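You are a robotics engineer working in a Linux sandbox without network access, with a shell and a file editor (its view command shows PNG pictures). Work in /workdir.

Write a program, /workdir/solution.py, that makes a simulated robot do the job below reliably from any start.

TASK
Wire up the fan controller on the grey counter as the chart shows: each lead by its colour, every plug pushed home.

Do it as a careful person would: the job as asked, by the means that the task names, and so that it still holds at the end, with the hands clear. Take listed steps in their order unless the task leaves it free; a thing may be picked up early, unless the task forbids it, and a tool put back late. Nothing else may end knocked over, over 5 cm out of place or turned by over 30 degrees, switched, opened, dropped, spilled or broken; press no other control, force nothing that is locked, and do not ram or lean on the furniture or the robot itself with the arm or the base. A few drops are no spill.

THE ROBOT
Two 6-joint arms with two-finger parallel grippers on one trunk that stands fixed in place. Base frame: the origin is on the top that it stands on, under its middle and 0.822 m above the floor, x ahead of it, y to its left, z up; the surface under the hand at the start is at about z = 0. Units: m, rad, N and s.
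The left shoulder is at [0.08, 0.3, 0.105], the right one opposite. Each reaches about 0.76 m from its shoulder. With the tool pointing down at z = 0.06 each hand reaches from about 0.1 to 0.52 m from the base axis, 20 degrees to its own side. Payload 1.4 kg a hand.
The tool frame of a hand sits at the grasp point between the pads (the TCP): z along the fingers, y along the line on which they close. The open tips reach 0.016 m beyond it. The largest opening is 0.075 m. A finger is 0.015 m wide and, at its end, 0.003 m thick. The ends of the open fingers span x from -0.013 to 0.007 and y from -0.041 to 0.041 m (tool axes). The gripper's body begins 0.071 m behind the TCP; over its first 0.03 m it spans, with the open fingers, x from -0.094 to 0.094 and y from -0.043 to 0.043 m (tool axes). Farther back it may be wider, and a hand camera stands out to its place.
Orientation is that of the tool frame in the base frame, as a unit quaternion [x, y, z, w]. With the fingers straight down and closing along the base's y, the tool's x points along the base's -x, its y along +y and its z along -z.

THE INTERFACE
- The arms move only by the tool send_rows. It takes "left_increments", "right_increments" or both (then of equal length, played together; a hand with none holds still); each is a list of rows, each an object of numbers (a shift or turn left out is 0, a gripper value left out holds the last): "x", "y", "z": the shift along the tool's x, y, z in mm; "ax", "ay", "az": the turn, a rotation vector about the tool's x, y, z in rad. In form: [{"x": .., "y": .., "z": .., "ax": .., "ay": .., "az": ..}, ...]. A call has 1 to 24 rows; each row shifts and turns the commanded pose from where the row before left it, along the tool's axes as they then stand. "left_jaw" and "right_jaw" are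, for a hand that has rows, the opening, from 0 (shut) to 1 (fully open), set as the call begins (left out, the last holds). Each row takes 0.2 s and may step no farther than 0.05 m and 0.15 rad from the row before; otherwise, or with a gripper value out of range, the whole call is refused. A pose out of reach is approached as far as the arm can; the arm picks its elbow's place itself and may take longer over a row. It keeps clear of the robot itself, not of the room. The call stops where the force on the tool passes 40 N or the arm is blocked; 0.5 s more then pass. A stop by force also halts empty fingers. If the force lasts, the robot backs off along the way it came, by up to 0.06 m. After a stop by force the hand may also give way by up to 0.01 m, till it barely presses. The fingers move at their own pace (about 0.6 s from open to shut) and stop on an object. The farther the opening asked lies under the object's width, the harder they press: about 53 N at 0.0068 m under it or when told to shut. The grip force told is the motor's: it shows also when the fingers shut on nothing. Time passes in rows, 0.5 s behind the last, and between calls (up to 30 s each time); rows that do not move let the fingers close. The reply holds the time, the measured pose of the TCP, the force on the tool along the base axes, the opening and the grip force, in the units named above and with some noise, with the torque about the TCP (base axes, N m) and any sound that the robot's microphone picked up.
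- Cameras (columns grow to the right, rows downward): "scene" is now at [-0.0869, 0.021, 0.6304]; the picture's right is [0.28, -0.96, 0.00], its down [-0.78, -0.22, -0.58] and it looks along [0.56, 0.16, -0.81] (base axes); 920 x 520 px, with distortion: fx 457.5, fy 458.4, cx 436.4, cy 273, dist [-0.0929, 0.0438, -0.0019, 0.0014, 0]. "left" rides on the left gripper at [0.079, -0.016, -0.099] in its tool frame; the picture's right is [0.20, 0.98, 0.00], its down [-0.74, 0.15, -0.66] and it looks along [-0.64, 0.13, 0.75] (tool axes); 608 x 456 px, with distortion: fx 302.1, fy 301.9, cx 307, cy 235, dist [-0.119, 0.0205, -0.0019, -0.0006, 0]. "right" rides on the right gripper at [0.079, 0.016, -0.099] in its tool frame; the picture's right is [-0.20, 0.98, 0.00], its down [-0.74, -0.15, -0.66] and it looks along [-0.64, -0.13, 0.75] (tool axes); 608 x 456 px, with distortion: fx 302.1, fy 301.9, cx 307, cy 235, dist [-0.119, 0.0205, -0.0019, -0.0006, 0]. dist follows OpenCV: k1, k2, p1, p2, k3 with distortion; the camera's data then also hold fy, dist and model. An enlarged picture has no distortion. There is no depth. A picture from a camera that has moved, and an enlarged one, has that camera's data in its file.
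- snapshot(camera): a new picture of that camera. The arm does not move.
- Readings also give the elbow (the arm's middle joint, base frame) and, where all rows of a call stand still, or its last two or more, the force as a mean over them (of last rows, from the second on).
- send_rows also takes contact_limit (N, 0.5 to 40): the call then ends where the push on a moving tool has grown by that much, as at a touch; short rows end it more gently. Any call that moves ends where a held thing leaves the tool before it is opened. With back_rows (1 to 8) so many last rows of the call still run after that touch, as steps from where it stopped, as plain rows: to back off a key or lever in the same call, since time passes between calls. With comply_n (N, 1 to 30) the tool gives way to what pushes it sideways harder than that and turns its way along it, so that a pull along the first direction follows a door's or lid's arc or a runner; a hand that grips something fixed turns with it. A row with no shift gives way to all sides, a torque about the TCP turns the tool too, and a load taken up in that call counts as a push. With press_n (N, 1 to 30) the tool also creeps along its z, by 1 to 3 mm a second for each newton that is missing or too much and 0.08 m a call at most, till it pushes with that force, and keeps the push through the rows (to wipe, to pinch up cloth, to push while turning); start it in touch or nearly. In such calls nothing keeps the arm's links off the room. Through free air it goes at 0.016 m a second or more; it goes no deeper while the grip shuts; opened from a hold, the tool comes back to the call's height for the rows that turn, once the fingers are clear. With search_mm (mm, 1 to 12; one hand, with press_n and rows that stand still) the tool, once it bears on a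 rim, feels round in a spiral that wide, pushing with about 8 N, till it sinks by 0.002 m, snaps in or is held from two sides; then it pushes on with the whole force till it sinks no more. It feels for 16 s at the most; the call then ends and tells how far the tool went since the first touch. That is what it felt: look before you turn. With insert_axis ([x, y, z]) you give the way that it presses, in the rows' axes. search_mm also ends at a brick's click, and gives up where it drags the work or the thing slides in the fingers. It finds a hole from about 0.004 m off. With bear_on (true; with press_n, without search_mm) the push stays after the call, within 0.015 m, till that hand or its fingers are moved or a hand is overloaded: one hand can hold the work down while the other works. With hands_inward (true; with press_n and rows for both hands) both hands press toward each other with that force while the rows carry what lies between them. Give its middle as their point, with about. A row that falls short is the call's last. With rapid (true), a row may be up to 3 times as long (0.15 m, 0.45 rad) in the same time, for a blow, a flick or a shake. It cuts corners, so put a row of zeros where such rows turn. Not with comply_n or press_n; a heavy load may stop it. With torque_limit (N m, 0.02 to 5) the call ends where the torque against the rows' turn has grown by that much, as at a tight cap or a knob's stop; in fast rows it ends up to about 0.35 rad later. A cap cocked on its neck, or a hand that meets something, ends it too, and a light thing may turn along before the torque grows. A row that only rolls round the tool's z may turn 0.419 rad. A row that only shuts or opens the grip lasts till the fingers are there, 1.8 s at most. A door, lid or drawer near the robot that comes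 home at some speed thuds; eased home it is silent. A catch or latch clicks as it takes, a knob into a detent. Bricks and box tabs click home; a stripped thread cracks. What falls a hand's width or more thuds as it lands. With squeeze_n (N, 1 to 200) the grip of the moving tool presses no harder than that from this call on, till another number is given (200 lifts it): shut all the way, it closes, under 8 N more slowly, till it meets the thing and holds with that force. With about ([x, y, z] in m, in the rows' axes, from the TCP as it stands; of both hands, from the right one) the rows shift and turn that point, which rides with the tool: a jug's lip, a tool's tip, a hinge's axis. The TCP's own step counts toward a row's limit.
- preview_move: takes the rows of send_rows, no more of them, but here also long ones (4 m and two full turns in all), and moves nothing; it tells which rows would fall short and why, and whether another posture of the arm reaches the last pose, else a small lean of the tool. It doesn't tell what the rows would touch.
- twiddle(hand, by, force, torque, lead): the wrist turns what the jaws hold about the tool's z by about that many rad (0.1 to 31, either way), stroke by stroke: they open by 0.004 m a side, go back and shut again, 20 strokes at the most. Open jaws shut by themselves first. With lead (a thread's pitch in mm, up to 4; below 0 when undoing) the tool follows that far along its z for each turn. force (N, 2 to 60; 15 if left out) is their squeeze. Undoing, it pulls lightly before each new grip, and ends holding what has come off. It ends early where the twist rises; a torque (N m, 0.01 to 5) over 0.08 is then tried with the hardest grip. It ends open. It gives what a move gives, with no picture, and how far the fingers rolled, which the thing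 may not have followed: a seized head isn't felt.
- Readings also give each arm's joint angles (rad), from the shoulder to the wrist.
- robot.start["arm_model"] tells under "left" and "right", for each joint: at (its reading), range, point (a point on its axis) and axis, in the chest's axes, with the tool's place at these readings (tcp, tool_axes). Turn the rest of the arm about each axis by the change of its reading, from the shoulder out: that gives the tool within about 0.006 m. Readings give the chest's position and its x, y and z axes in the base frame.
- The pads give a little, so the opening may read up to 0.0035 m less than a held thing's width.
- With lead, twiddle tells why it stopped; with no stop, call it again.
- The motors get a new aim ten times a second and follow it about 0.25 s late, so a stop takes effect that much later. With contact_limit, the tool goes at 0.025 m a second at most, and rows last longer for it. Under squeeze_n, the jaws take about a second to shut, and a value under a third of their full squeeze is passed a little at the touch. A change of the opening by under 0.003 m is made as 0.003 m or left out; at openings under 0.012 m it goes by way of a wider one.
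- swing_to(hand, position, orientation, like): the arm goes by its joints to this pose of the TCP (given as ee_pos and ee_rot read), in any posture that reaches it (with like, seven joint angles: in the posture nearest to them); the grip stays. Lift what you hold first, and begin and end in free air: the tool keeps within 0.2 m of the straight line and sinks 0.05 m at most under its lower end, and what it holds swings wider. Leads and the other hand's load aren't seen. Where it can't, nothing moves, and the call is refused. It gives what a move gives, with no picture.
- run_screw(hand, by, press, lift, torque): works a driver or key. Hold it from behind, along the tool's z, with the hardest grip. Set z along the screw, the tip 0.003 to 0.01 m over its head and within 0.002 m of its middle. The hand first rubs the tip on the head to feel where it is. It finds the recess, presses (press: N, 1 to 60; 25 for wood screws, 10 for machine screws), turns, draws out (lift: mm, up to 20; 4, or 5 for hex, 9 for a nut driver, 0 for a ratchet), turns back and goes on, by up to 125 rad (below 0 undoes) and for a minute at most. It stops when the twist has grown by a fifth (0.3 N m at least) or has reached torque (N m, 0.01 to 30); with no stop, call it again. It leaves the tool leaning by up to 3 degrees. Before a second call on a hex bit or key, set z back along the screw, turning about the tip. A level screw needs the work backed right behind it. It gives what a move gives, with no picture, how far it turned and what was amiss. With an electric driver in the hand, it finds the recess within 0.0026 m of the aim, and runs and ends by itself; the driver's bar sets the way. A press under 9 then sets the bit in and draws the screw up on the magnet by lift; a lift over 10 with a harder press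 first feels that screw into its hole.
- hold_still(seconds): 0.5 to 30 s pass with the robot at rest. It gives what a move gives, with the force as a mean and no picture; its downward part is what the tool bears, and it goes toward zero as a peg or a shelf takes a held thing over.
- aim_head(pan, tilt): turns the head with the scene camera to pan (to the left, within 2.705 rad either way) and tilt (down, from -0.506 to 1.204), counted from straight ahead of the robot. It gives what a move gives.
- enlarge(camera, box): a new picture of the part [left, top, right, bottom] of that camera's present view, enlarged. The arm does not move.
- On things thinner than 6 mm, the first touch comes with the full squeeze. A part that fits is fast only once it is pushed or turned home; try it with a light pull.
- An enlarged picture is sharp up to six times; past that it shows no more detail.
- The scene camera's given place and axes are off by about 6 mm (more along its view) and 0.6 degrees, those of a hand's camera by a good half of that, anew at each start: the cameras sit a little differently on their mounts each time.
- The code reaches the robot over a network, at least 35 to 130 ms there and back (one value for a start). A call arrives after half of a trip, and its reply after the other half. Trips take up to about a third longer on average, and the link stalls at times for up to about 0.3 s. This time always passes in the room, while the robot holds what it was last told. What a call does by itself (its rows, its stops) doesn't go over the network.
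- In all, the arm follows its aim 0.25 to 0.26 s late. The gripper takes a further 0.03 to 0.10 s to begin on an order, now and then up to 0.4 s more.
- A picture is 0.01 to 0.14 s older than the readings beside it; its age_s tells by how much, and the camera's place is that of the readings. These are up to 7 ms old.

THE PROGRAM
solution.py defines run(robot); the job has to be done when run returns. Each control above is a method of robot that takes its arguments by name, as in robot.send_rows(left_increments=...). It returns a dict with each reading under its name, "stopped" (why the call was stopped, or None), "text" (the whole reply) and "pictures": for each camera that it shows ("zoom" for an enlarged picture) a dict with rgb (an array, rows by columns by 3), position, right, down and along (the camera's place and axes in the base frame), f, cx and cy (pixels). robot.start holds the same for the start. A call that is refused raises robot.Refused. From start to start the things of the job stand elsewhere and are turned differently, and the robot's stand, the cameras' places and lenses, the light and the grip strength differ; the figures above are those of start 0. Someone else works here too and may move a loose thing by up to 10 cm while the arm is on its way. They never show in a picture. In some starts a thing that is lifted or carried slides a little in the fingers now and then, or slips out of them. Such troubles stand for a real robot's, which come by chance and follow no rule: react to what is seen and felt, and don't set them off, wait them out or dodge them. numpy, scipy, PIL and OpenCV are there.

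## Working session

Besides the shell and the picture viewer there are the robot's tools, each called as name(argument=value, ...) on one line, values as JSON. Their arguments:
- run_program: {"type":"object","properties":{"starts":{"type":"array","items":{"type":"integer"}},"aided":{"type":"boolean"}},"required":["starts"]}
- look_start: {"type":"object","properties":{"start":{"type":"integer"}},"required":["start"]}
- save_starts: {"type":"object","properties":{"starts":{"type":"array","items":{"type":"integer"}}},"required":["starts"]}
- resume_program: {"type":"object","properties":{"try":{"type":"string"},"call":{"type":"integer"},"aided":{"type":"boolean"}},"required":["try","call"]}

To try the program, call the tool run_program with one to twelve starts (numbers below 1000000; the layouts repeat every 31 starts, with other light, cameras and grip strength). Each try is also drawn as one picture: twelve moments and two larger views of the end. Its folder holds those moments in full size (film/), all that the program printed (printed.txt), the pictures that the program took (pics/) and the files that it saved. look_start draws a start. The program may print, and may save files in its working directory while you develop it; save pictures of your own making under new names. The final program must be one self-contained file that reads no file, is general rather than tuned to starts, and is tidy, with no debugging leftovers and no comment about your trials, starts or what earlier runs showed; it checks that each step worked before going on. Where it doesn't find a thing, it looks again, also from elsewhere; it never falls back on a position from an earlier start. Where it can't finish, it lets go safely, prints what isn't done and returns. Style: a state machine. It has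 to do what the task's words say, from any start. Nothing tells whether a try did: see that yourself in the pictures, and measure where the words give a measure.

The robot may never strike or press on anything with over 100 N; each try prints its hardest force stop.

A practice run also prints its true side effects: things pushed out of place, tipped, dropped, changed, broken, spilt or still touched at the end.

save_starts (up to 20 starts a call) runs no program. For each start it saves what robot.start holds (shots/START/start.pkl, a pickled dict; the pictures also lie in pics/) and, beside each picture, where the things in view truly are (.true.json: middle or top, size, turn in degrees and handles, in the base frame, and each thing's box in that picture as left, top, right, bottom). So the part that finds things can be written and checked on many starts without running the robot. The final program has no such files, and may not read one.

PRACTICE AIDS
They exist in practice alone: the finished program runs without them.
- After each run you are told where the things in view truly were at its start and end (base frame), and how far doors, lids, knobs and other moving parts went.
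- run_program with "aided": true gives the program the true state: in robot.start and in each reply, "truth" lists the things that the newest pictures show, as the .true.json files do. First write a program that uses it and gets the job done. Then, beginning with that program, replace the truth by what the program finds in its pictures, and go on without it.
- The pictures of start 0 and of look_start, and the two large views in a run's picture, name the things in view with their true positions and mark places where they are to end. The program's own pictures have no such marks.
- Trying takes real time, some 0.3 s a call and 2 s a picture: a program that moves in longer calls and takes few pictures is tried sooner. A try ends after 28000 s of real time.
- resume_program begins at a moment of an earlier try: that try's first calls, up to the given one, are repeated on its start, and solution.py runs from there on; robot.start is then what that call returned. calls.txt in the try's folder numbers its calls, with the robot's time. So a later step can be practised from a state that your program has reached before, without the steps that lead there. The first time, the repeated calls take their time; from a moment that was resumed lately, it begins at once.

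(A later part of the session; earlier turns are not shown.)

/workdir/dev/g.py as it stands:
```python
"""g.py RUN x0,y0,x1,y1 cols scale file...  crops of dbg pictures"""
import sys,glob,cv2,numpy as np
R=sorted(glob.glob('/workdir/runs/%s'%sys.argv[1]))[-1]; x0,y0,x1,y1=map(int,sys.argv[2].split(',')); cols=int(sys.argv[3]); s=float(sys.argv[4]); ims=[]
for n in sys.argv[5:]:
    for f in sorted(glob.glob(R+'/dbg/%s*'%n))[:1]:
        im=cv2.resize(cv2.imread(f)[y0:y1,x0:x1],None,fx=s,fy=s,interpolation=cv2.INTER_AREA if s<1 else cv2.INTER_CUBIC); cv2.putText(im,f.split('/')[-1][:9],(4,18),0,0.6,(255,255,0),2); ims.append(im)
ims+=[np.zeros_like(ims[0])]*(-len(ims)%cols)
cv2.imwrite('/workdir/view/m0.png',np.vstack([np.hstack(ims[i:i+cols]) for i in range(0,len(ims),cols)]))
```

run_program(starts=[146,149,129,139,141,127,130,132,135,137])

```text
start 146: the program ran to its end; ended at 2437 s after 1748 calls; force stops 0; side effects: none; picture: runs/066_start146/film.png
truly, at the start (base frame, m): yellow lead middle [0.45, 0.6, 0.002]; yellow plug middle [0.39, 0.481, 0.006], turned 163.0 degrees; yellow plug middle [0.432, 0.468, 0.006], turned -17.0 degrees; green lead middle [0.132, -0.05, 0.002]; green plug middle [0.123, 0.083, 0.006], turned 174.0 degrees; green plug middle [0.167, 0.078, 0.006], turned -6.0 degrees; white lead middle [0.434, -0.131, 0.002]; white plug middle [0.395, -0.004, 0.006], turned -172.0 degrees; white plug middle [0.438, 0.002, 0.006], turned 8.0 degrees; blue lead middle [0.178, 0.532, 0.002]; blue plug middle [0.218, 0.407, 0.006], turned 130.0 degrees; blue plug middle [0.257, 0.427, 0.006], turned -153.0 degrees; red lead middle [0.203, 0.328, 0.005]; red plug middle [0.197, 0.252, 0.006], turned -157.0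 degrees; red plug middle [0.24, 0.249, 0.006], turned -4.0 degrees; orange lead middle [0.326, -0.116, 0.002]
truly, at the end (base frame, m): yellow lead middle [0.477, 0.409, 0.09]; yellow plug middle [0.519, 0.478, 0.052], turned 155.0 degrees; yellow plug middle [0.337, 0.33, 0.052], turned -118.0 degrees; green lead middle [0.461, 0.312, 0.075]; green plug middle [0.52, 0.422, 0.052], turned 159.0 degrees; green plug middle [0.337, 0.28, 0.052], turned 17.0 degrees; white lead middle [0.424, 0.286, 0.062]; white plug middle [0.337, 0.23, 0.052], turned 5.0 degrees; white plug middle [0.52, 0.3, 0.052], turned -112.0 degrees; blue lead middle [0.461, 0.111, 0.096]; blue plug middle [0.337, 0.18, 0.054], turned 177.0 degrees; blue plug middle [0.52, 0.17, 0.054], turned -50.0 degrees; red lead middle [0.453, 0.051, 0.082]; red plug middle [0.337, 0.129, 0.055], turned -54.0 degrees; red plug middle [0.52, 0.038, 0.054], turned 17.0 degrees; orange lead middle [0.544, -0.088, 0.077]
red lead, controller POWER: the fingers do not get down round the plug
red lead, controller POWER: the plug has left the fingers
red lead, controller POWER: the plug cannot be stood up in the fingers
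All twelve plugs are home.
calls 1748 time 2436.8

start 149: the program ran to its end; ended at 3389 s after 2403 calls; force stops 0; side effects: none; picture: runs/066_start149/film.png
truly, at the start (base frame, m): yellow lead middle [0.421, 0.586, 0.002]; yellow plug middle [0.344, 0.478, 0.006], turned 154.0 degrees; yellow plug middle [0.383, 0.458, 0.006], turned -26.0 degrees; green lead middle [0.25, -0.087, 0.005]; green plug middle [0.182, 0.026, 0.006], turned 30.0 degrees; green plug middle [0.206, 0.034, 0.006], turned 21.0 degrees; white lead middle [0.405, -0.147, 0.002]; white plug middle [0.392, -0.015, 0.006], turned 176.0 degrees; white plug middle [0.436, -0.018, 0.006], turned -4.0 degrees; blue lead middle [0.098, 0.481, 0.002]; red lead middle [0.263, 0.328, 0.002]; red plug middle [0.197, 0.215, 0.006], turned 160.0 degrees; red plug middle [0.238, 0.2, 0.006], turned 124.0 degrees; orange lead middle [0.229, 0.003, 0.007]; orange plug middle [0.155, 0.114, 0.006], turned 34.0 degrees; orange plug middle [0.213, 0.123, 0.006], turned 4.0 degrees
truly, at the end (base frame, m): yellow lead middle [0.463, 0.371, 0.066]; yellow plug middle [0.519, 0.478, 0.052], turned 112.0 degrees; yellow plug middle [0.337, 0.33, 0.052], turned -178.0 degrees; green lead middle [0.429, 0.267, 0.085]; green plug middle [0.519, 0.422, 0.054], turned 150.0 degrees; green plug middle [0.337, 0.277, 0.054], turned -174.0 degrees; white lead middle [0.456, 0.205, 0.068]; white plug middle [0.52, 0.3, 0.052], turned 144.0 degrees; white plug middle [0.338, 0.23, 0.052], turned -21.0 degrees; blue lead middle [0.45, 0.104, 0.065]; blue plug middle [0.519, 0.17, 0.054], turned 174.0 degrees; blue plug middle [0.337, 0.18, 0.055], turned 133.0 degrees; red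 lead middle [0.4, 0.042, 0.034]; red plug middle [0.466, -0.027, 0.006], turned -173.0 degrees; red plug middle [0.337, 0.13, 0.054], turned 171.0 degrees; orange lead middle [0.401, 0.076, 0.058]
red lead, controller POWER: the arm was stopped on its way
red lead, battery POWER: the plug cannot be stood up in the fingers
blue lead, blower FAN: the plug cannot be stood up in the fingers
orange lead, battery LIGHT: the hand cannot get to the lead
The plug in controller POWER has come out.
red lead, controller POWER: the plug is not where it was
red lead, controller POWER: the plug is not where it was
red lead, controller POWER: the plug is not where it was
red lead, controller POWER: the plug is not where it was
red lead, controller POWER: the plug is not where it was
red lead, controller POWER: the plug has left the fingers
dev stop
calls 2403 time 3388.5

start 129: the program ran to its end; ended at 2917 s after 2034 calls; force stops 0; side effects: none; picture: runs/066_start129/film.png
truly, at the start (base frame, m): yellow lead middle [0.479, 0.461, 0.002]; yellow plug middle [0.384, 0.367, 0.006], turned 144.0 degrees; yellow plug middle [0.42, 0.341, 0.006], turned -36.0 degrees; green lead middle [0.178, -0.184, 0.002]; green plug middle [0.222, -0.058, 0.006], turned 150.0 degrees; green plug middle [0.261, -0.079, 0.006], turned -31.0 degrees; white lead middle [0.453, -0.2, 0.002]; white plug middle [0.412, -0.076, 0.006], turned -166.0 degrees; white plug middle [0.454, -0.065, 0.006], turned 15.0 degrees; blue lead middle [0.233, 0.431, 0.002]; blue plug middle [0.262, 0.303, 0.006], turned -158.0 degrees; blue plug middle [0.302, 0.32, 0.006], turned -158.0 degrees; red lead middle [0.193, 0.287, 0.002]; red plug middle [0.211, 0.157, 0.006],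 turned -163.0 degrees; red plug middle [0.253, 0.17, 0.006], turned 162.0 degrees; orange lead middle [0.294, -0.098, 0.004]
truly, at the end (base frame, m): yellow lead middle [0.465, 0.272, 0.066]; yellow plug middle [0.52, 0.378, 0.052], turned 156.0 degrees; yellow plug middle [0.337, 0.23, 0.052], turned -172.0 degrees; green lead middle [0.431, 0.275, 0.054]; green plug middle [0.337, 0.18, 0.052], turned -49.0 degrees; green plug middle [0.52, 0.322, 0.052], turned -109.0 degrees; white lead middle [0.461, 0.136, 0.061]; white plug middle [0.52, 0.2, 0.052], turned -34.0 degrees; white plug middle [0.337, 0.13, 0.052], turned -51.0 degrees; blue lead middle [0.398, 0.066, 0.084]; blue plug middle [0.338, 0.08, 0.054], turned 119.0 degrees; blue plug middle [0.519, 0.069, 0.055], turned -151.0 degrees; red lead middle [0.448, 0.017, 0.06]; red plug middle [0.52, -0.062, 0.054], turned -174.0 degrees; red plug middle [0.337, 0.03, 0.054], turned -108.0 degrees; orange lead middle [0.488, -0.173, 0.062]
white lead, controller ALARM: the fingers do not get down round the plug
white lead, controller ALARM: the fingers do not get down round the plug
white lead, controller ALARM: the fingers do not get down round the plug
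red lead, battery POWER: the plug is not properly in the fingers
blue lead, controller FAN: the plug cannot be stood up in the fingers
blue lead, controller FAN: the fingers do not get down round the plug
white lead, buzzer ALARM: the fingers do not get down round the plug
white lead, buzzer ALARM: the hand cannot get to the lead
white lead, buzzer ALARM: the fingers missed the plug
white lead, buzzer ALARM: the plug is not where it was
orange lead, battery LIGHT: the plug has left the fingers
orange lead, battery LIGHT: the plug is not where it was
orange lead, battery LIGHT: the plug is not where it was
orange lead, battery LIGHT: the plug is not where it was
orange lead, battery LIGHT: the fingers missed the cable
orange lead, battery LIGHT: the fingers do not get down round the plug
All twelve plugs are home.
calls 2034 time 2916.0

start 139: the program ran to its end; ended at 1998 s after 1528 calls; force stops 0; side effects: none; picture: runs/066_start139/film.png
truly, at the start (base frame, m): yellow lead middle [0.475, 0.492, 0.002]; yellow plug middle [0.378, 0.401, 0.006], turned 143.0 degrees; yellow plug middle [0.413, 0.374, 0.006], turned -38.0 degrees; green lead middle [0.165, -0.038, 0.003]; green plug middle [0.112, 0.094, 0.006], turned 14.0 degrees; green plug middle [0.156, 0.085, 0.006], turned 18.0 degrees; white lead middle [0.438, -0.175, 0.002]; white plug middle [0.398, -0.048, 0.006], turned -172.0 degrees; white plug middle [0.441, -0.042, 0.006], turned 8.0 degrees; blue lead middle [0.305, 0.516, 0.002]; red lead middle [0.244, 0.259, 0.002]; red plug middle [0.211, 0.132, 0.006], turned 175.0 degrees; red plug middle [0.255, 0.128, 0.006], turned 140.0 degrees; orange lead middle [0.21, -0.124, 0.004]; orange plug middle [0.249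, 0.0, 0.006], turned 154.0 degrees; orange plug middle [0.288, -0.018, 0.006], turned 154.0 degrees
truly, at the end (base frame, m): yellow lead middle [0.454, 0.357, 0.062]; yellow plug middle [0.52, 0.428, 0.052], turned 118.0 degrees; yellow plug middle [0.337, 0.28, 0.052], turned -168.0 degrees; green lead middle [0.405, 0.292, 0.066]; green plug middle [0.337, 0.23, 0.052], turned -9.0 degrees; green plug middle [0.519, 0.372, 0.052], turned -70.0 degrees; white lead middle [0.419, 0.242, 0.059]; white plug middle [0.52, 0.25, 0.052], turned 63.0 degrees; white plug middle [0.337, 0.18, 0.052], turned 2.0 degrees; blue lead middle [0.463, 0.136, 0.057]; blue plug middle [0.52, 0.12, 0.054], turned 127.0 degrees; blue plug middle [0.337, 0.13, 0.054], turned 141.0 degrees; red lead middle [0.472, 0.048, 0.077]; red plug middle [0.519, -0.011, 0.055], turned -32.0 degrees; red plug middle [0.337, 0.08, 0.054], turned -105.0 degrees; orange lead middle [0.553, -0.14, 0.077]
green lead, controller MEAT: the plug has left the fingers
green lead, controller MEAT: the plug has left the fingers
orange lead, battery LIGHT: the plug is not where it was
All twelve plugs are home.
calls 1528 time 1998.2

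start 141: the program ran to its end; ended at 2029 s after 1447 calls; force stops 0; side effects: none; picture: runs/066_start141/film.png
truly, at the start (base frame, m): yellow lead middle [0.416, 0.488, 0.002]; yellow plug middle [0.378, 0.36, 0.006], turned 173.0 degrees; yellow plug middle [0.422, 0.355, 0.006], turned -8.0 degrees; green lead middle [0.298, -0.222, 0.002]; green plug middle [0.227, -0.109, 0.006], turned -157.0 degrees; green plug middle [0.268, -0.092, 0.006], turned 23.0 degrees; white lead middle [0.433, -0.187, 0.002]; white plug middle [0.392, -0.06, 0.006], turned -172.0 degrees; white plug middle [0.436, -0.054, 0.006], turned 8.0 degrees; blue lead middle [0.169, 0.424, 0.002]; blue plug middle [0.206, 0.298, 0.006], turned -154.0 degrees; blue plug middle [0.246, 0.318, 0.006], turned 143.0 degrees; red lead middle [0.243, 0.22, 0.002]; red plug middle [0.151, 0.144, 0.006], turned 150.0 degrees; red plug middle [0.189, 0.122, 0.006], turned -26.0 degrees; orange lead middle [0.255, -0.129, 0.004]
truly, at the end (base frame, m): yellow lead middle [0.471, 0.27, 0.066]; yellow plug middle [0.519, 0.378, 0.052], turned 156.0 degrees; yellow plug middle [0.337, 0.23, 0.052], turned -170.0 degrees; green lead middle [0.416, 0.277, 0.052]; green plug middle [0.52, 0.322, 0.052], turned 160.0 degrees; green plug middle [0.337, 0.18, 0.052], turned -2.0 degrees; white lead middle [0.442, 0.195, 0.073]; white plug middle [0.519, 0.2, 0.052], turned 145.0 degrees; white plug middle [0.337, 0.13, 0.052], turned 125.0 degrees; blue lead middle [0.438, 0.003, 0.079]; blue plug middle [0.52, 0.07, 0.054], turned 119.0 degrees; blue plug middle [0.337, 0.08, 0.054], turned 144.0 degrees; red lead middle [0.42, -0.01, 0.049]; red plug middle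 [0.52, -0.062, 0.054], turned 5.0 degrees; red plug middle [0.337, 0.03, 0.054], turned -130.0 degrees; orange lead middle [0.503, -0.133, 0.059]
All twelve plugs are home.
calls 1447 time 2028.2

start 127: the program ran to its end; ended at 1791 s after 1331 calls; force stops 0; side effects: none; picture: runs/066_start127/film.png
truly, at the start (base frame, m): yellow lead middle [0.404, 0.501, 0.002]; yellow plug middle [0.346, 0.381, 0.006], turned -19.0 degrees; yellow plug middle [0.383, 0.369, 0.006], turned 163.0 degrees; green lead middle [0.183, -0.156, 0.002]; green plug middle [0.122, -0.041, 0.006], turned -158.0 degrees; green plug middle [0.161, -0.023, 0.006], turned -167.0 degrees; white lead middle [0.376, -0.185, 0.002]; white plug middle [0.396, -0.053, 0.006], turned 162.0 degrees; white plug middle [0.438, -0.067, 0.006], turned -18.0 degrees; blue lead middle [0.302, 0.411, 0.002]; blue plug middle [0.214, 0.311, 0.006], turned 146.0 degrees; blue plug middle [0.254, 0.292, 0.006], turned 148.0 degrees; red lead middle [0.164, 0.096, 0.002]; red plug middle [0.213, -0.026, 0.006], turned -149.0 degrees; red plug middle [0.25, -0.002, 0.006], turned 48.0 degrees; orange lead middle [0.284, -0.252, 0.002]
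truly, at the end (base frame, m): yellow lead middle [0.477, 0.278, 0.08]; yellow plug middle [0.52, 0.378, 0.052], turned 166.0 degrees; yellow plug middle [0.337, 0.23, 0.052], turned 146.0 degrees; green lead middle [0.418, 0.225, 0.071]; green plug middle [0.52, 0.322, 0.052], turned -155.0 degrees; green plug middle [0.337, 0.18, 0.052], turned -45.0 degrees; white lead middle [0.409, 0.197, 0.06]; white plug middle [0.52, 0.2, 0.052], turned 11.0 degrees; white plug middle [0.337, 0.13, 0.052], turned -54.0 degrees; blue lead middle [0.439, 0.011, 0.062]; blue plug middle [0.52, 0.07, 0.054], turned 120.0 degrees; blue plug middle [0.337, 0.08, 0.054], turned 126.0 degrees; red lead middle [0.41, -0.015, 0.057]; red plug middle [0.52, -0.062, 0.054], turned 169.0 degrees; red plug middle [0.337, 0.03, 0.054], turned -108.0 degrees; orange lead middle [0.501, -0.195, 0.064]
All twelve plugs are home.
calls 1331 time 1790.2

start 130: the program ran to its end; ended at 1869 s after 1342 calls; force stops 0; side effects: none; picture: runs/066_start130/film.png
truly, at the start (base frame, m): yellow lead middle [0.326, 0.611, 0.002]; yellow plug middle [0.32, 0.477, 0.006], turned -173.0 degrees; yellow plug middle [0.364, 0.482, 0.006], turned 7.0 degrees; green lead middle [0.131, -0.053, 0.002]; green plug middle [0.156, 0.078, 0.006], turned 160.0 degrees; green plug middle [0.197, 0.063, 0.006], turned -20.0 degrees; white lead middle [0.428, -0.134, 0.002]; white plug middle [0.393, -0.006, 0.006], turned -174.0 degrees; white plug middle [0.437, -0.001, 0.006], turned 6.0 degrees; blue lead middle [0.209, 0.549, 0.002]; blue plug middle [0.18, 0.421, 0.006], turned 177.0 degrees; blue plug middle [0.224, 0.419, 0.006], turned 177.0 degrees; red lead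 middle [0.251, 0.195, 0.002]; red plug middle [0.234, 0.064, 0.006], turned -178.0 degrees; red plug middle [0.278, 0.066, 0.006], turned 147.0 degrees; orange lead middle [0.35, -0.145, 0.002]
truly, at the end (base frame, m): yellow lead middle [0.479, 0.41, 0.086]; yellow plug middle [0.52, 0.478, 0.052], turned 168.0 degrees; yellow plug middle [0.337, 0.33, 0.052], turned -150.0 degrees; green lead middle [0.415, 0.327, 0.071]; green plug middle [0.52, 0.422, 0.052], turned 162.0 degrees; green plug middle [0.337, 0.28, 0.052], turned -23.0 degrees; white lead middle [0.432, 0.279, 0.054]; white plug middle [0.337, 0.23, 0.052], turned -38.0 degrees; white plug middle [0.52, 0.3, 0.052], turned -167.0 degrees; blue lead middle [0.439, 0.107, 0.077]; blue plug middle [0.52, 0.17, 0.054], turned 120.0 degrees; blue plug middle [0.337, 0.18, 0.054], turned 178.0 degrees; red lead middle [0.435, 0.088, 0.056]; red plug middle [0.519, 0.038, 0.054], turned -40.0 degrees; red plug middle [0.337, 0.13, 0.054], turned -104.0 degrees; orange lead middle [0.544, -0.131, 0.09]
white lead, controller ALARM: the plug is not where it was
All twelve plugs are home.
calls 1342 time 1868.5

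start 132: the program ran to its end; ended at 1829 s after 1326 calls; force stops 0; side effects: none; picture: runs/066_start132/film.png
truly, at the start (base frame, m): yellow lead middle [0.459, 0.418, 0.003]; yellow plug middle [0.4, 0.305, 0.006], turned 152.0 degrees; yellow plug middle [0.439, 0.284, 0.006], turned 152.0 degrees; green lead middle [0.207, -0.076, 0.002]; green plug middle [0.118, 0.023, 0.006], turned -148.0 degrees; green plug middle [0.155, 0.047, 0.006], turned 32.0 degrees; white lead middle [0.454, -0.194, 0.002]; white plug middle [0.408, -0.074, 0.006], turned -159.0 degrees; white plug middle [0.449, -0.058, 0.006], turned 21.0 degrees; blue lead middle [0.292, 0.489, 0.002]; blue plug middle [0.222, 0.378, 0.006], turned 158.0 degrees; blue plug middle [0.263, 0.361, 0.006], turned 158.0 degrees; red lead middle [0.205, 0.123, 0.002]; red plug middle [0.214, -0.008, 0.006], turned -166.0 degrees; red plug middle [0.256, 0.002, 0.006], turned -179.0 degrees; orange lead middle [0.332, -0.191, 0.002]
truly, at the end (base frame, m): yellow lead middle [0.479, 0.303, 0.084]; yellow plug middle [0.52, 0.378, 0.052], turned 166.0 degrees; yellow plug middle [0.337, 0.23, 0.052], turned -171.0 degrees; green lead middle [0.415, 0.227, 0.068]; green plug middle [0.52, 0.322, 0.052], turned 159.0 degrees; green plug middle [0.337, 0.18, 0.052], turned -24.0 degrees; white lead middle [0.454, 0.181, 0.06]; white plug middle [0.337, 0.13, 0.052], turned 4.0 degrees; white plug middle [0.519, 0.2, 0.053], turned 10.0 degrees; blue lead middle [0.469, 0.031, 0.081]; blue plug middle [0.52, 0.07, 0.054], turned 119.0 degrees; blue plug middle [0.337, 0.08, 0.054], turned 164.0 degrees; red lead middle [0.459, 0.021, 0.073]; red plug middle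 [0.519, -0.062, 0.054], turned 141.0 degrees; red plug middle [0.337, 0.03, 0.054], turned -153.0 degrees; orange lead middle [0.507, -0.211, 0.06]
All twelve plugs are home.
calls 1326 time 1828.2

start 135: the program ran to its end; ended at 2754 s after 2037 calls; force stops 1, the hardest at 48 N; side effects: none; picture: runs/066_start135/film.png
truly, at the start (base frame, m): yellow lead middle [0.388, 0.48, 0.002]; yellow plug middle [0.359, 0.35, 0.006], turned 177.0 degrees; yellow plug middle [0.403, 0.347, 0.006], turned -3.0 degrees; green lead middle [0.265, -0.211, 0.003]; green plug middle [0.218, -0.085, 0.006], turned 7.0 degrees; green plug middle [0.262, -0.08, 0.006], turned -53.0 degrees; white lead middle [0.423, -0.24, 0.002]; white plug middle [0.395, -0.109, 0.006], turned -178.0 degrees; white plug middle [0.439, -0.108, 0.006], turned 2.0 degrees; blue lead middle [0.19, 0.327, 0.002]; blue plug middle [0.117, 0.218, 0.006], turned 155.0 degrees; blue plug middle [0.157, 0.2, 0.006], turned 155.0 degrees; red lead middle [0.246, 0.198, 0.002]; red plug middle [0.177, 0.086, 0.006], turned 158.0 degrees; red plug middle [0.218, 0.07, 0.006], turned 123.0 degrees; orange lead middle [0.3, -0.207, 0.003]
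truly, at the end (base frame, m): yellow lead middle [0.446, 0.248, 0.069]; yellow plug middle [0.52, 0.378, 0.052], turned 119.0 degrees; yellow plug middle [0.337, 0.23, 0.052], turned 139.0 degrees; green lead middle [0.426, 0.236, 0.059]; green plug middle [0.52, 0.322, 0.052], turned 156.0 degrees; green plug middle [0.337, 0.18, 0.052], turned 0.0 degrees; white lead middle [0.449, 0.11, 0.099]; white plug middle [0.337, 0.13, 0.053], turned 179.0 degrees; white plug middle [0.52, 0.2, 0.055], turned -177.0 degrees; blue lead middle [0.471, 0.081, 0.063]; blue plug middle [0.52, 0.07, 0.054], turned 170.0 degrees; blue plug middle [0.338, 0.08, 0.056], turned 122.0 degrees; red lead middle [0.462, 0.027, 0.065]; red plug middle [0.52, -0.062, 0.054], turned 48.0 degrees; red plug middle [0.338, 0.03, 0.055], turned -113.0 degrees; orange lead middle [0.444, 0.038, 0.088]
blue lead, blower FAN: the fingers do not get down round the plug
blue lead, blower FAN: the fingers do not get down round the plug
orange lead, battery LIGHT: the arm was stopped on its way
orange lead, battery LIGHT: the arm was stopped on its way
orange lead, battery LIGHT: the arm was stopped on its way
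orange lead, battery LIGHT: the arm was stopped on its way
orange lead, battery LIGHT: the arm was stopped on its way
orange lead, battery LIGHT: the arm was stopped on its way
orange lead, grill LIGHT: the fingers missed the cable
orange lead, grill LIGHT: the fingers do not get down round the plug
orange lead, grill LIGHT: the hand cannot get to the lead
orange lead, grill LIGHT: the fingers do not get down round the plug
orange lead, grill LIGHT: the fingers do not get down round the plug
orange lead, grill LIGHT: the fingers do not get down round the plug
orange lead, grill LIGHT: the fingers do not get down round the plug
orange lead, grill LIGHT: the fingers do not get down round the plug
orange lead, grill LIGHT: the fingers do not get down round the plug
orange lead, grill LIGHT: the fingers do not get down round the plug
orange lead, grill LIGHT: the fingers do not get down round the plug
orange lead, grill LIGHT: the fingers do not get down round the plug
orange lead, grill LIGHT: the arm was stopped on its way
Not done: no plug is home in grill LIGHT
calls 2037 time 2753.5

start 137: the program ran to its end; ended at 2024 s after 1461 calls; force stops 0; side effects: none; picture: runs/066_start137/film.png
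truly, at the start (base frame, m): yellow lead middle [0.442, 0.469, 0.002]; yellow plug middle [0.367, 0.359, 0.006], turned 155.0 degrees; yellow plug middle [0.406, 0.34, 0.006], turned -25.0 degrees; green lead middle [0.219, -0.231, 0.002]; green plug middle [0.191, -0.101, 0.006], turned -177.0 degrees; green plug middle [0.235, -0.099, 0.006], turned 2.0 degrees; white lead middle [0.385, -0.219, 0.002]; white plug middle [0.4, -0.088, 0.006], turned 172.0 degrees; white plug middle [0.439, -0.098, 0.006], turned -17.0 degrees; blue lead middle [0.318, 0.464, 0.002]; blue plug middle [0.233, 0.364, 0.006], turned 149.0 degrees; blue plug middle [0.271, 0.341, 0.006], turned 149.0 degrees; red lead middle [0.238, 0.152, 0.002]; red plug middle [0.176, 0.04, 0.006], turned 155.0 degrees; red plug middle [0.215, 0.021, 0.006], turned 153.0 degrees; orange lead middle [0.305, -0.226, 0.002]
truly, at the end (base frame, m): yellow lead middle [0.471, 0.29, 0.079]; yellow plug middle [0.52, 0.378, 0.052], turned 157.0 degrees; yellow plug middle [0.337, 0.23, 0.052], turned 145.0 degrees; green lead middle [0.409, 0.222, 0.085]; green plug middle [0.519, 0.322, 0.052], turned -20.0 degrees; green plug middle [0.337, 0.18, 0.052], turned 33.0 degrees; white lead middle [0.442, 0.181, 0.062]; white plug middle [0.337, 0.13, 0.052], turned -41.0 degrees; white plug middle [0.52, 0.2, 0.052], turned -35.0 degrees; blue lead middle [0.471, 0.084, 0.057]; blue plug middle [0.52, 0.07, 0.054], turned 119.0 degrees; blue plug middle [0.337, 0.08, 0.054], turned 154.0 degrees; red lead middle [0.469, 0.034, 0.09]; red plug middle [0.337, 0.03, 0.054], turned 112.0 degrees; red plug middle [0.52, -0.062, 0.054], turned -86.0 degrees; orange lead middle [0.531, -0.188, 0.062]
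white lead, controller ALARM: the plug is not where it was
white lead, controller ALARM: the fingers do not get down round the plug
white lead, controller ALARM: the arm was stopped on its way
All twelve plugs are home.
calls 1461 time 2023.7
```

```bash
cd /workdir
sh dev/sum.sh 066_start135 | cut -c1-120; python dev/g.py 066_start135 400,0,1500,760 4 0.38 $(ls runs/066_start135/dbg | grep scene | awk '$0>="1200"' | sed -n '1,8p' | sed 's/ene.jpg//')
```

```text
20 whi con.ALA R (393,-117) c0.27 t0 F ->(175,-100)@119
52 whi con.ALA R (375,-85) c0.42 t0 F ->(225,-325)@-59
88 red con.POW L (176,80) c1.00 t0 F ->(125,-100)@-105
120 red con.POW R (244,33) c0.50 t23 20/-5/63 22/-4/38 c OK
199 red bat.POW R (164,-60) c0.94 t13 20/-3/78 22/-2/30 c OK
276 blu con.FAN L (156,192) c1.35 t32 22/-6/56 25/-7/23 c w OK
363 blu blo.FAN L (174,214) c1.29 t23 !fingers do not get down round pl
398 blu blo.FAN L (179,208) c1.91 t23 r-14 !fingers do not get down round pl
434 blu blo.FAN L (213,207) c2.13 t14 ->(181,5)@7 TUG
467 blu blo.FAN L (149,139) c0.88 t32 22/-5/54 24/-6/30 c OK
542 whi con.ALA R (280,-333) c1.92 t0 F ->(250,0)@90
576 whi con.ALA L (254,7) c0.69 t2 20/-1/86 20/-3/50 23/-6/23 c OK
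679 whi buz.ALA L (297,-32) c1.54 t-29 ->(200,-50)@-149
712 whi buz.ALA L (222,-38) c1.12 t2 22/-1/89 23/-4/56 24/-5/23 c w OK
830 gre con.MEA L (261,-87) c1.34 t-14 ->(225,25)@105
863 gre con.MEA L (229,27) c0.75 t2 21/-2/88 23/-5/43 25/-6/22 c OK
960 gre hub.MEA L (177,-46) c1.12 t23 20/-6/72 23/-8/51 25/-8/25 c OK
1076 yel con.PIT L (399,340) c1.05 t29 ->(200,250)@-135
1109 yel con.PIT L (208,256) c0.51 t32 20/-7/55 23/-8/21 c c OK
1221 yel hub.PIT L (398,327) c1.09 t13 22/-6/72 25/-5/45 26/-6/32 c OK
1329 ora bat.LIG L (385,316) c1.55 t29 F ->(200,-175)@180
1331 ora bat.LIG L (385,316) c1.54 t29 F ->(200,-175)@180 !arm was stopped on its way
1353 search !arm was stopped on its way
1363 search !arm was stopped on its way
1373 search !arm was stopped on its way
1383 search !arm was stopped on its way
1393 search !arm was stopped on its way
1404 ora bat.LIG R (266,-95) c0.69 t32 20/-4/61 22/-7/27 c OK
1484 ora gri.LIG L (452,139) c3.83 t-14 ->(364,-99)@2 TUG !fingers missed cable
1502 ora gri.LIG R (328,124) c3.85 t-29 ->(250,-100)@-105
1505 ora gri.LIG R (328,124) c3.23 t-26 !fingers do not get down round pl
1538 ora gri.LIG L (322,123) c3.96 t29 F ->(250,-100)@-165
1541 ora gri.LIG L (322,123) c4.14 t14 F ->(250,-100)@-149 !hand cannot get to lead
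1551 ora gri.LIG L (322,123) c4.36 t29 F ->(250,-100)@-165
1554 ora gri.LIG L (322,123) c4.52 t14 ->(300,-150)@-120 [stop1558] [stop1560] [stop1565] [stop1570] !fingers do not get
1581 ora gri.LIG L (321,121) c4.33 t29 F ->(250,-100)@-165
1584 ora gri.LIG L (321,121) c4.58 t0 F ->(250,-100)@-120 [stop1589] [stop1593] [stop1597] !fingers do not get down roun
1608 search
1631 ora gri.LIG L (344,128) c3.18 t29 ->(300,-175)@-120 [stop1637] [stop1642] [stop1647] !fingers do not get down round
1658 search
1681 ora gri.LIG L (344,132) c3.73 t14 ->(300,-150)@-120 [stop1685] [stop1687] [stop1691] [stop1696] !fingers do not get
1707 search
1731 ora gri.LIG R (344,133) c4.16 t-29 r14 ->(250,-100)@-105
1734 ora gri.LIG R (325,120) c4.83 t-29 ->(250,-100)@-120 [stop1739] [stop1744] !fingers do not get down round pl
1768 search
1792 ora gri.LIG R (344,133) c4.18 t-29 r14 ->(250,-100)@-120
1797 ora gri.LIG L (325,123) c5.04 t-29 ->(250,-100)@-165 [stop1801] [stop1803] [stop1808] [stop1812] !fingers do not ge
1823 search
1846 ora gri.LIG L (343,132) c4.19 t0 F ->(250,-100)@-120
1849 ora gri.LIG L (321,125) c5.50 t-14 F ->(250,-100)@-105 [stop1852] [stop1854] [stop1860] [stop1864] !fingers do not 
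1877 search
1901 ora gri.LIG R (344,132) c4.18 t-29 r14 ->(250,-100)@-120
1906 ora gri.LIG L (324,120) c5.44 t29 F ->(250,-100)@-165 [stop1912] [stop1917] [stop1922] !fingers do not get down rou
1933 search
1959 ora gri.LIG R (344,134) c4.06 t-29 ->(250,-100)@-105 [stop1965] !fingers do not get down round pl
1989 search
2017 ora gri.LIG L (454,112) c3.66 t-14 ->(275,-100)@-165 TUG [stop2030] !arm was stopped on its way
```

View /workdir/view/m0.png

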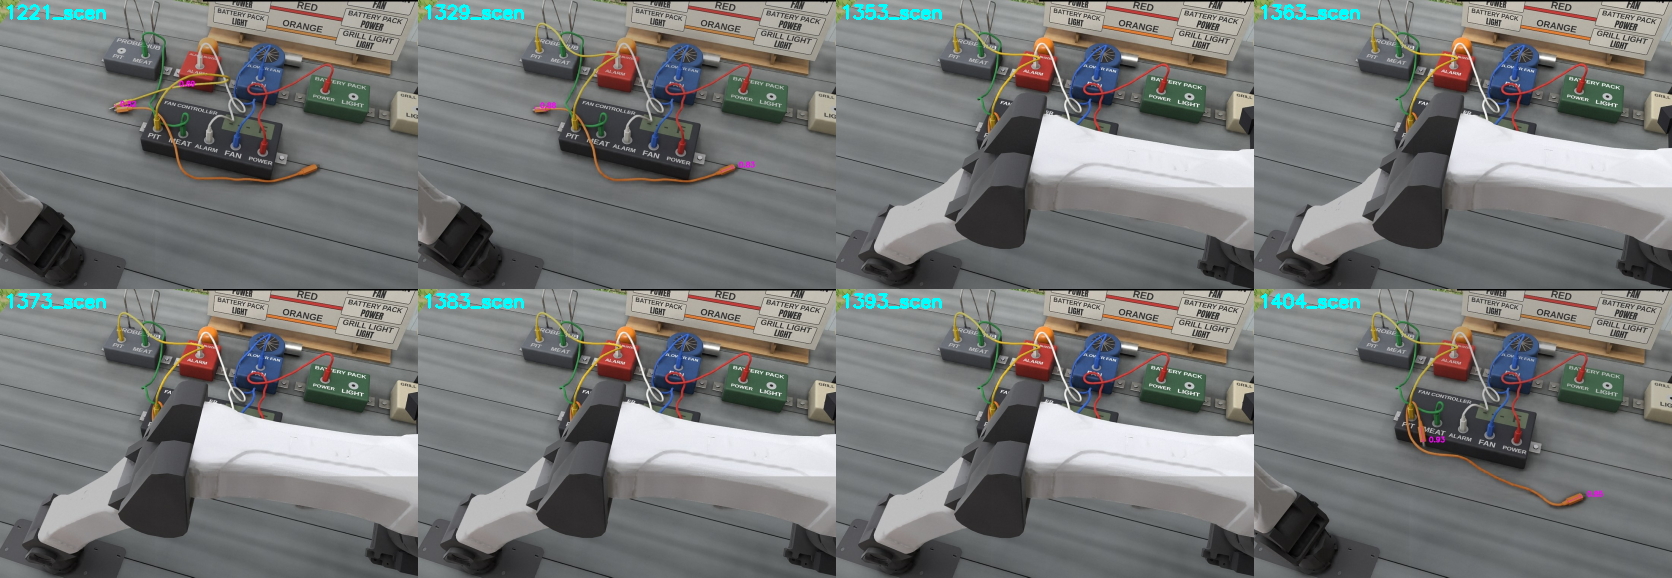

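```bash
cd /workdir && awk '$1>=1343 && $1<=1362' runs/066_start135/log.txt | cut -c1-330 | grep -v plugs; grep -h "stop" runs/066_start135/log.txt | awk '$1==2030' | cut -c1-300;  python dev/g.py 066_start135 400,100,1700,900 4 0.32 $(ls runs/066_start135/dbg | grep scene | awk '$0>="0500" && $0<"1200"' | sed -n '1,8p' | sed 's/ene.jpg//')
```

```text
1343 1762 2100      . send_ l 4 {'squeeze_n': 200, 'left_jaw': 0.0} p [390. 337.  21.] F [0.2 0.5 1.2] w 10.7 
1344 1764 2101      . send_ l 5  p [391.  337.5  56.6] F [ 0.9  0.4 -0.5] w 10.5 
1344 1764 2101 == lay_down orange battery LIGHT left
1345 1770 2110      . send_ l 24  p [213.2 240.2 106.2] F [-1.2  0.9 -0.3] w 10.5 
1346 1775 2119      . send_ l 24  p [ 207.1 -143.1  109.2] F [ 2.   5.1 -0.5] w 10.7 ['left hand out of reach, approached as far as the arm can: row 23 (row 23: the arm would meet the other arm; short by 0.022 m and 0.105 rad)']
1346 1775 2119 !! Setback the arm was stopped on its way
1346 1775 2119 == recover orange battery LIGHT left
1347 1777 2122      . send_ l 4 {'squeeze_n': 200, 'left_jaw': 0.267} p [ 206.6 -155.1  108.9] F [-0.3 -0.4  0. ] w 19.6 
1348 1778 2123      . send_ l 5  p [ 206.5 -154.8  145.9] F [ 0.  -3.3  0.5] w 20.7 
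1348 1778 2123 == survey orange battery LIGHT left
1349 1779 2124      . send_ l 24  p [ 205.5 -155.4  165. ] F [ 0.5 -0.5 -1.2] w 20.7 ['left hand out of reach, approached as far as the arm can: row 1 (row 1: the arm would meet the other arm; short by 0.008 m and 0.017 rad)']
1353 1779 2127 == search orange battery LIGHT left
1354 1782 2128      . send_ l 24  p [ 205.6 -155.9  165.9] F [-0.1 -0.6 -0.2] w 20.7 ['left hand out of reach, approached as far as the arm can: row 1 (row 1: the arm would meet the other arm; short by 0.04 m and 0.087 rad)']
1355 1783 2129      . send_ r 15  p [ 212.5 -493.6  249.8] F [0.6 0.  0.8] w 20.7 ['right hand out of reach, approached as far as the arm can: row 1 (row 1: the arm would meet the other arm; short by 0.023 m and 0.0 rad)']
1355 1783 2129 !! Setback the arm was stopped on its way
1355 1783 2129 == recover orange battery LIGHT right
1356 1784 2129      . send_ r 4 {'squeeze_n': 200, 'right_jaw': 0.267} p [ 212.5 -493.6  249.7] F [ 0.7 -1.5  0.6] w 20.7 
1357 1785 2130      . send_ r 5  p [ 212.5 -493.6  249.7] F [0.4 0.  1.6] w 20.7 ['right hand out of reach, approached as far as the arm can: row 1 (row 1: the arm would meet the other arm; short by 0.008 m and 0.017 rad)']
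1357 1785 2130 == survey orange battery LIGHT right
1358 1786 2130      . send_ l 24  p [ 205.6 -156.   166.3] F [ 0.1  0.2 -1.1] w 20.7 ['left hand out of reach, approached as far as the arm can: row 1 (row 1: the arm would meet the other arm; short by 0.037 m and 0.087 rad)']
1359 1787 2130      . send_ r 2  p [ 214.8 -494.9  250.5] F [ 1.  -0.5  0.1] w 20.7 
2030 2745 2903      . send_ l 24  p [422.   83.3 182.2] F [ 8.4  5.3 -4.1] w 4.9 ['stopped in row 14 (left hand): the force on the tool passed its limit at 48 N (the readings are from after the stop); the commanded pose is now the me']
2030 2745 2903 !! Setback the arm was stopped on its way
```

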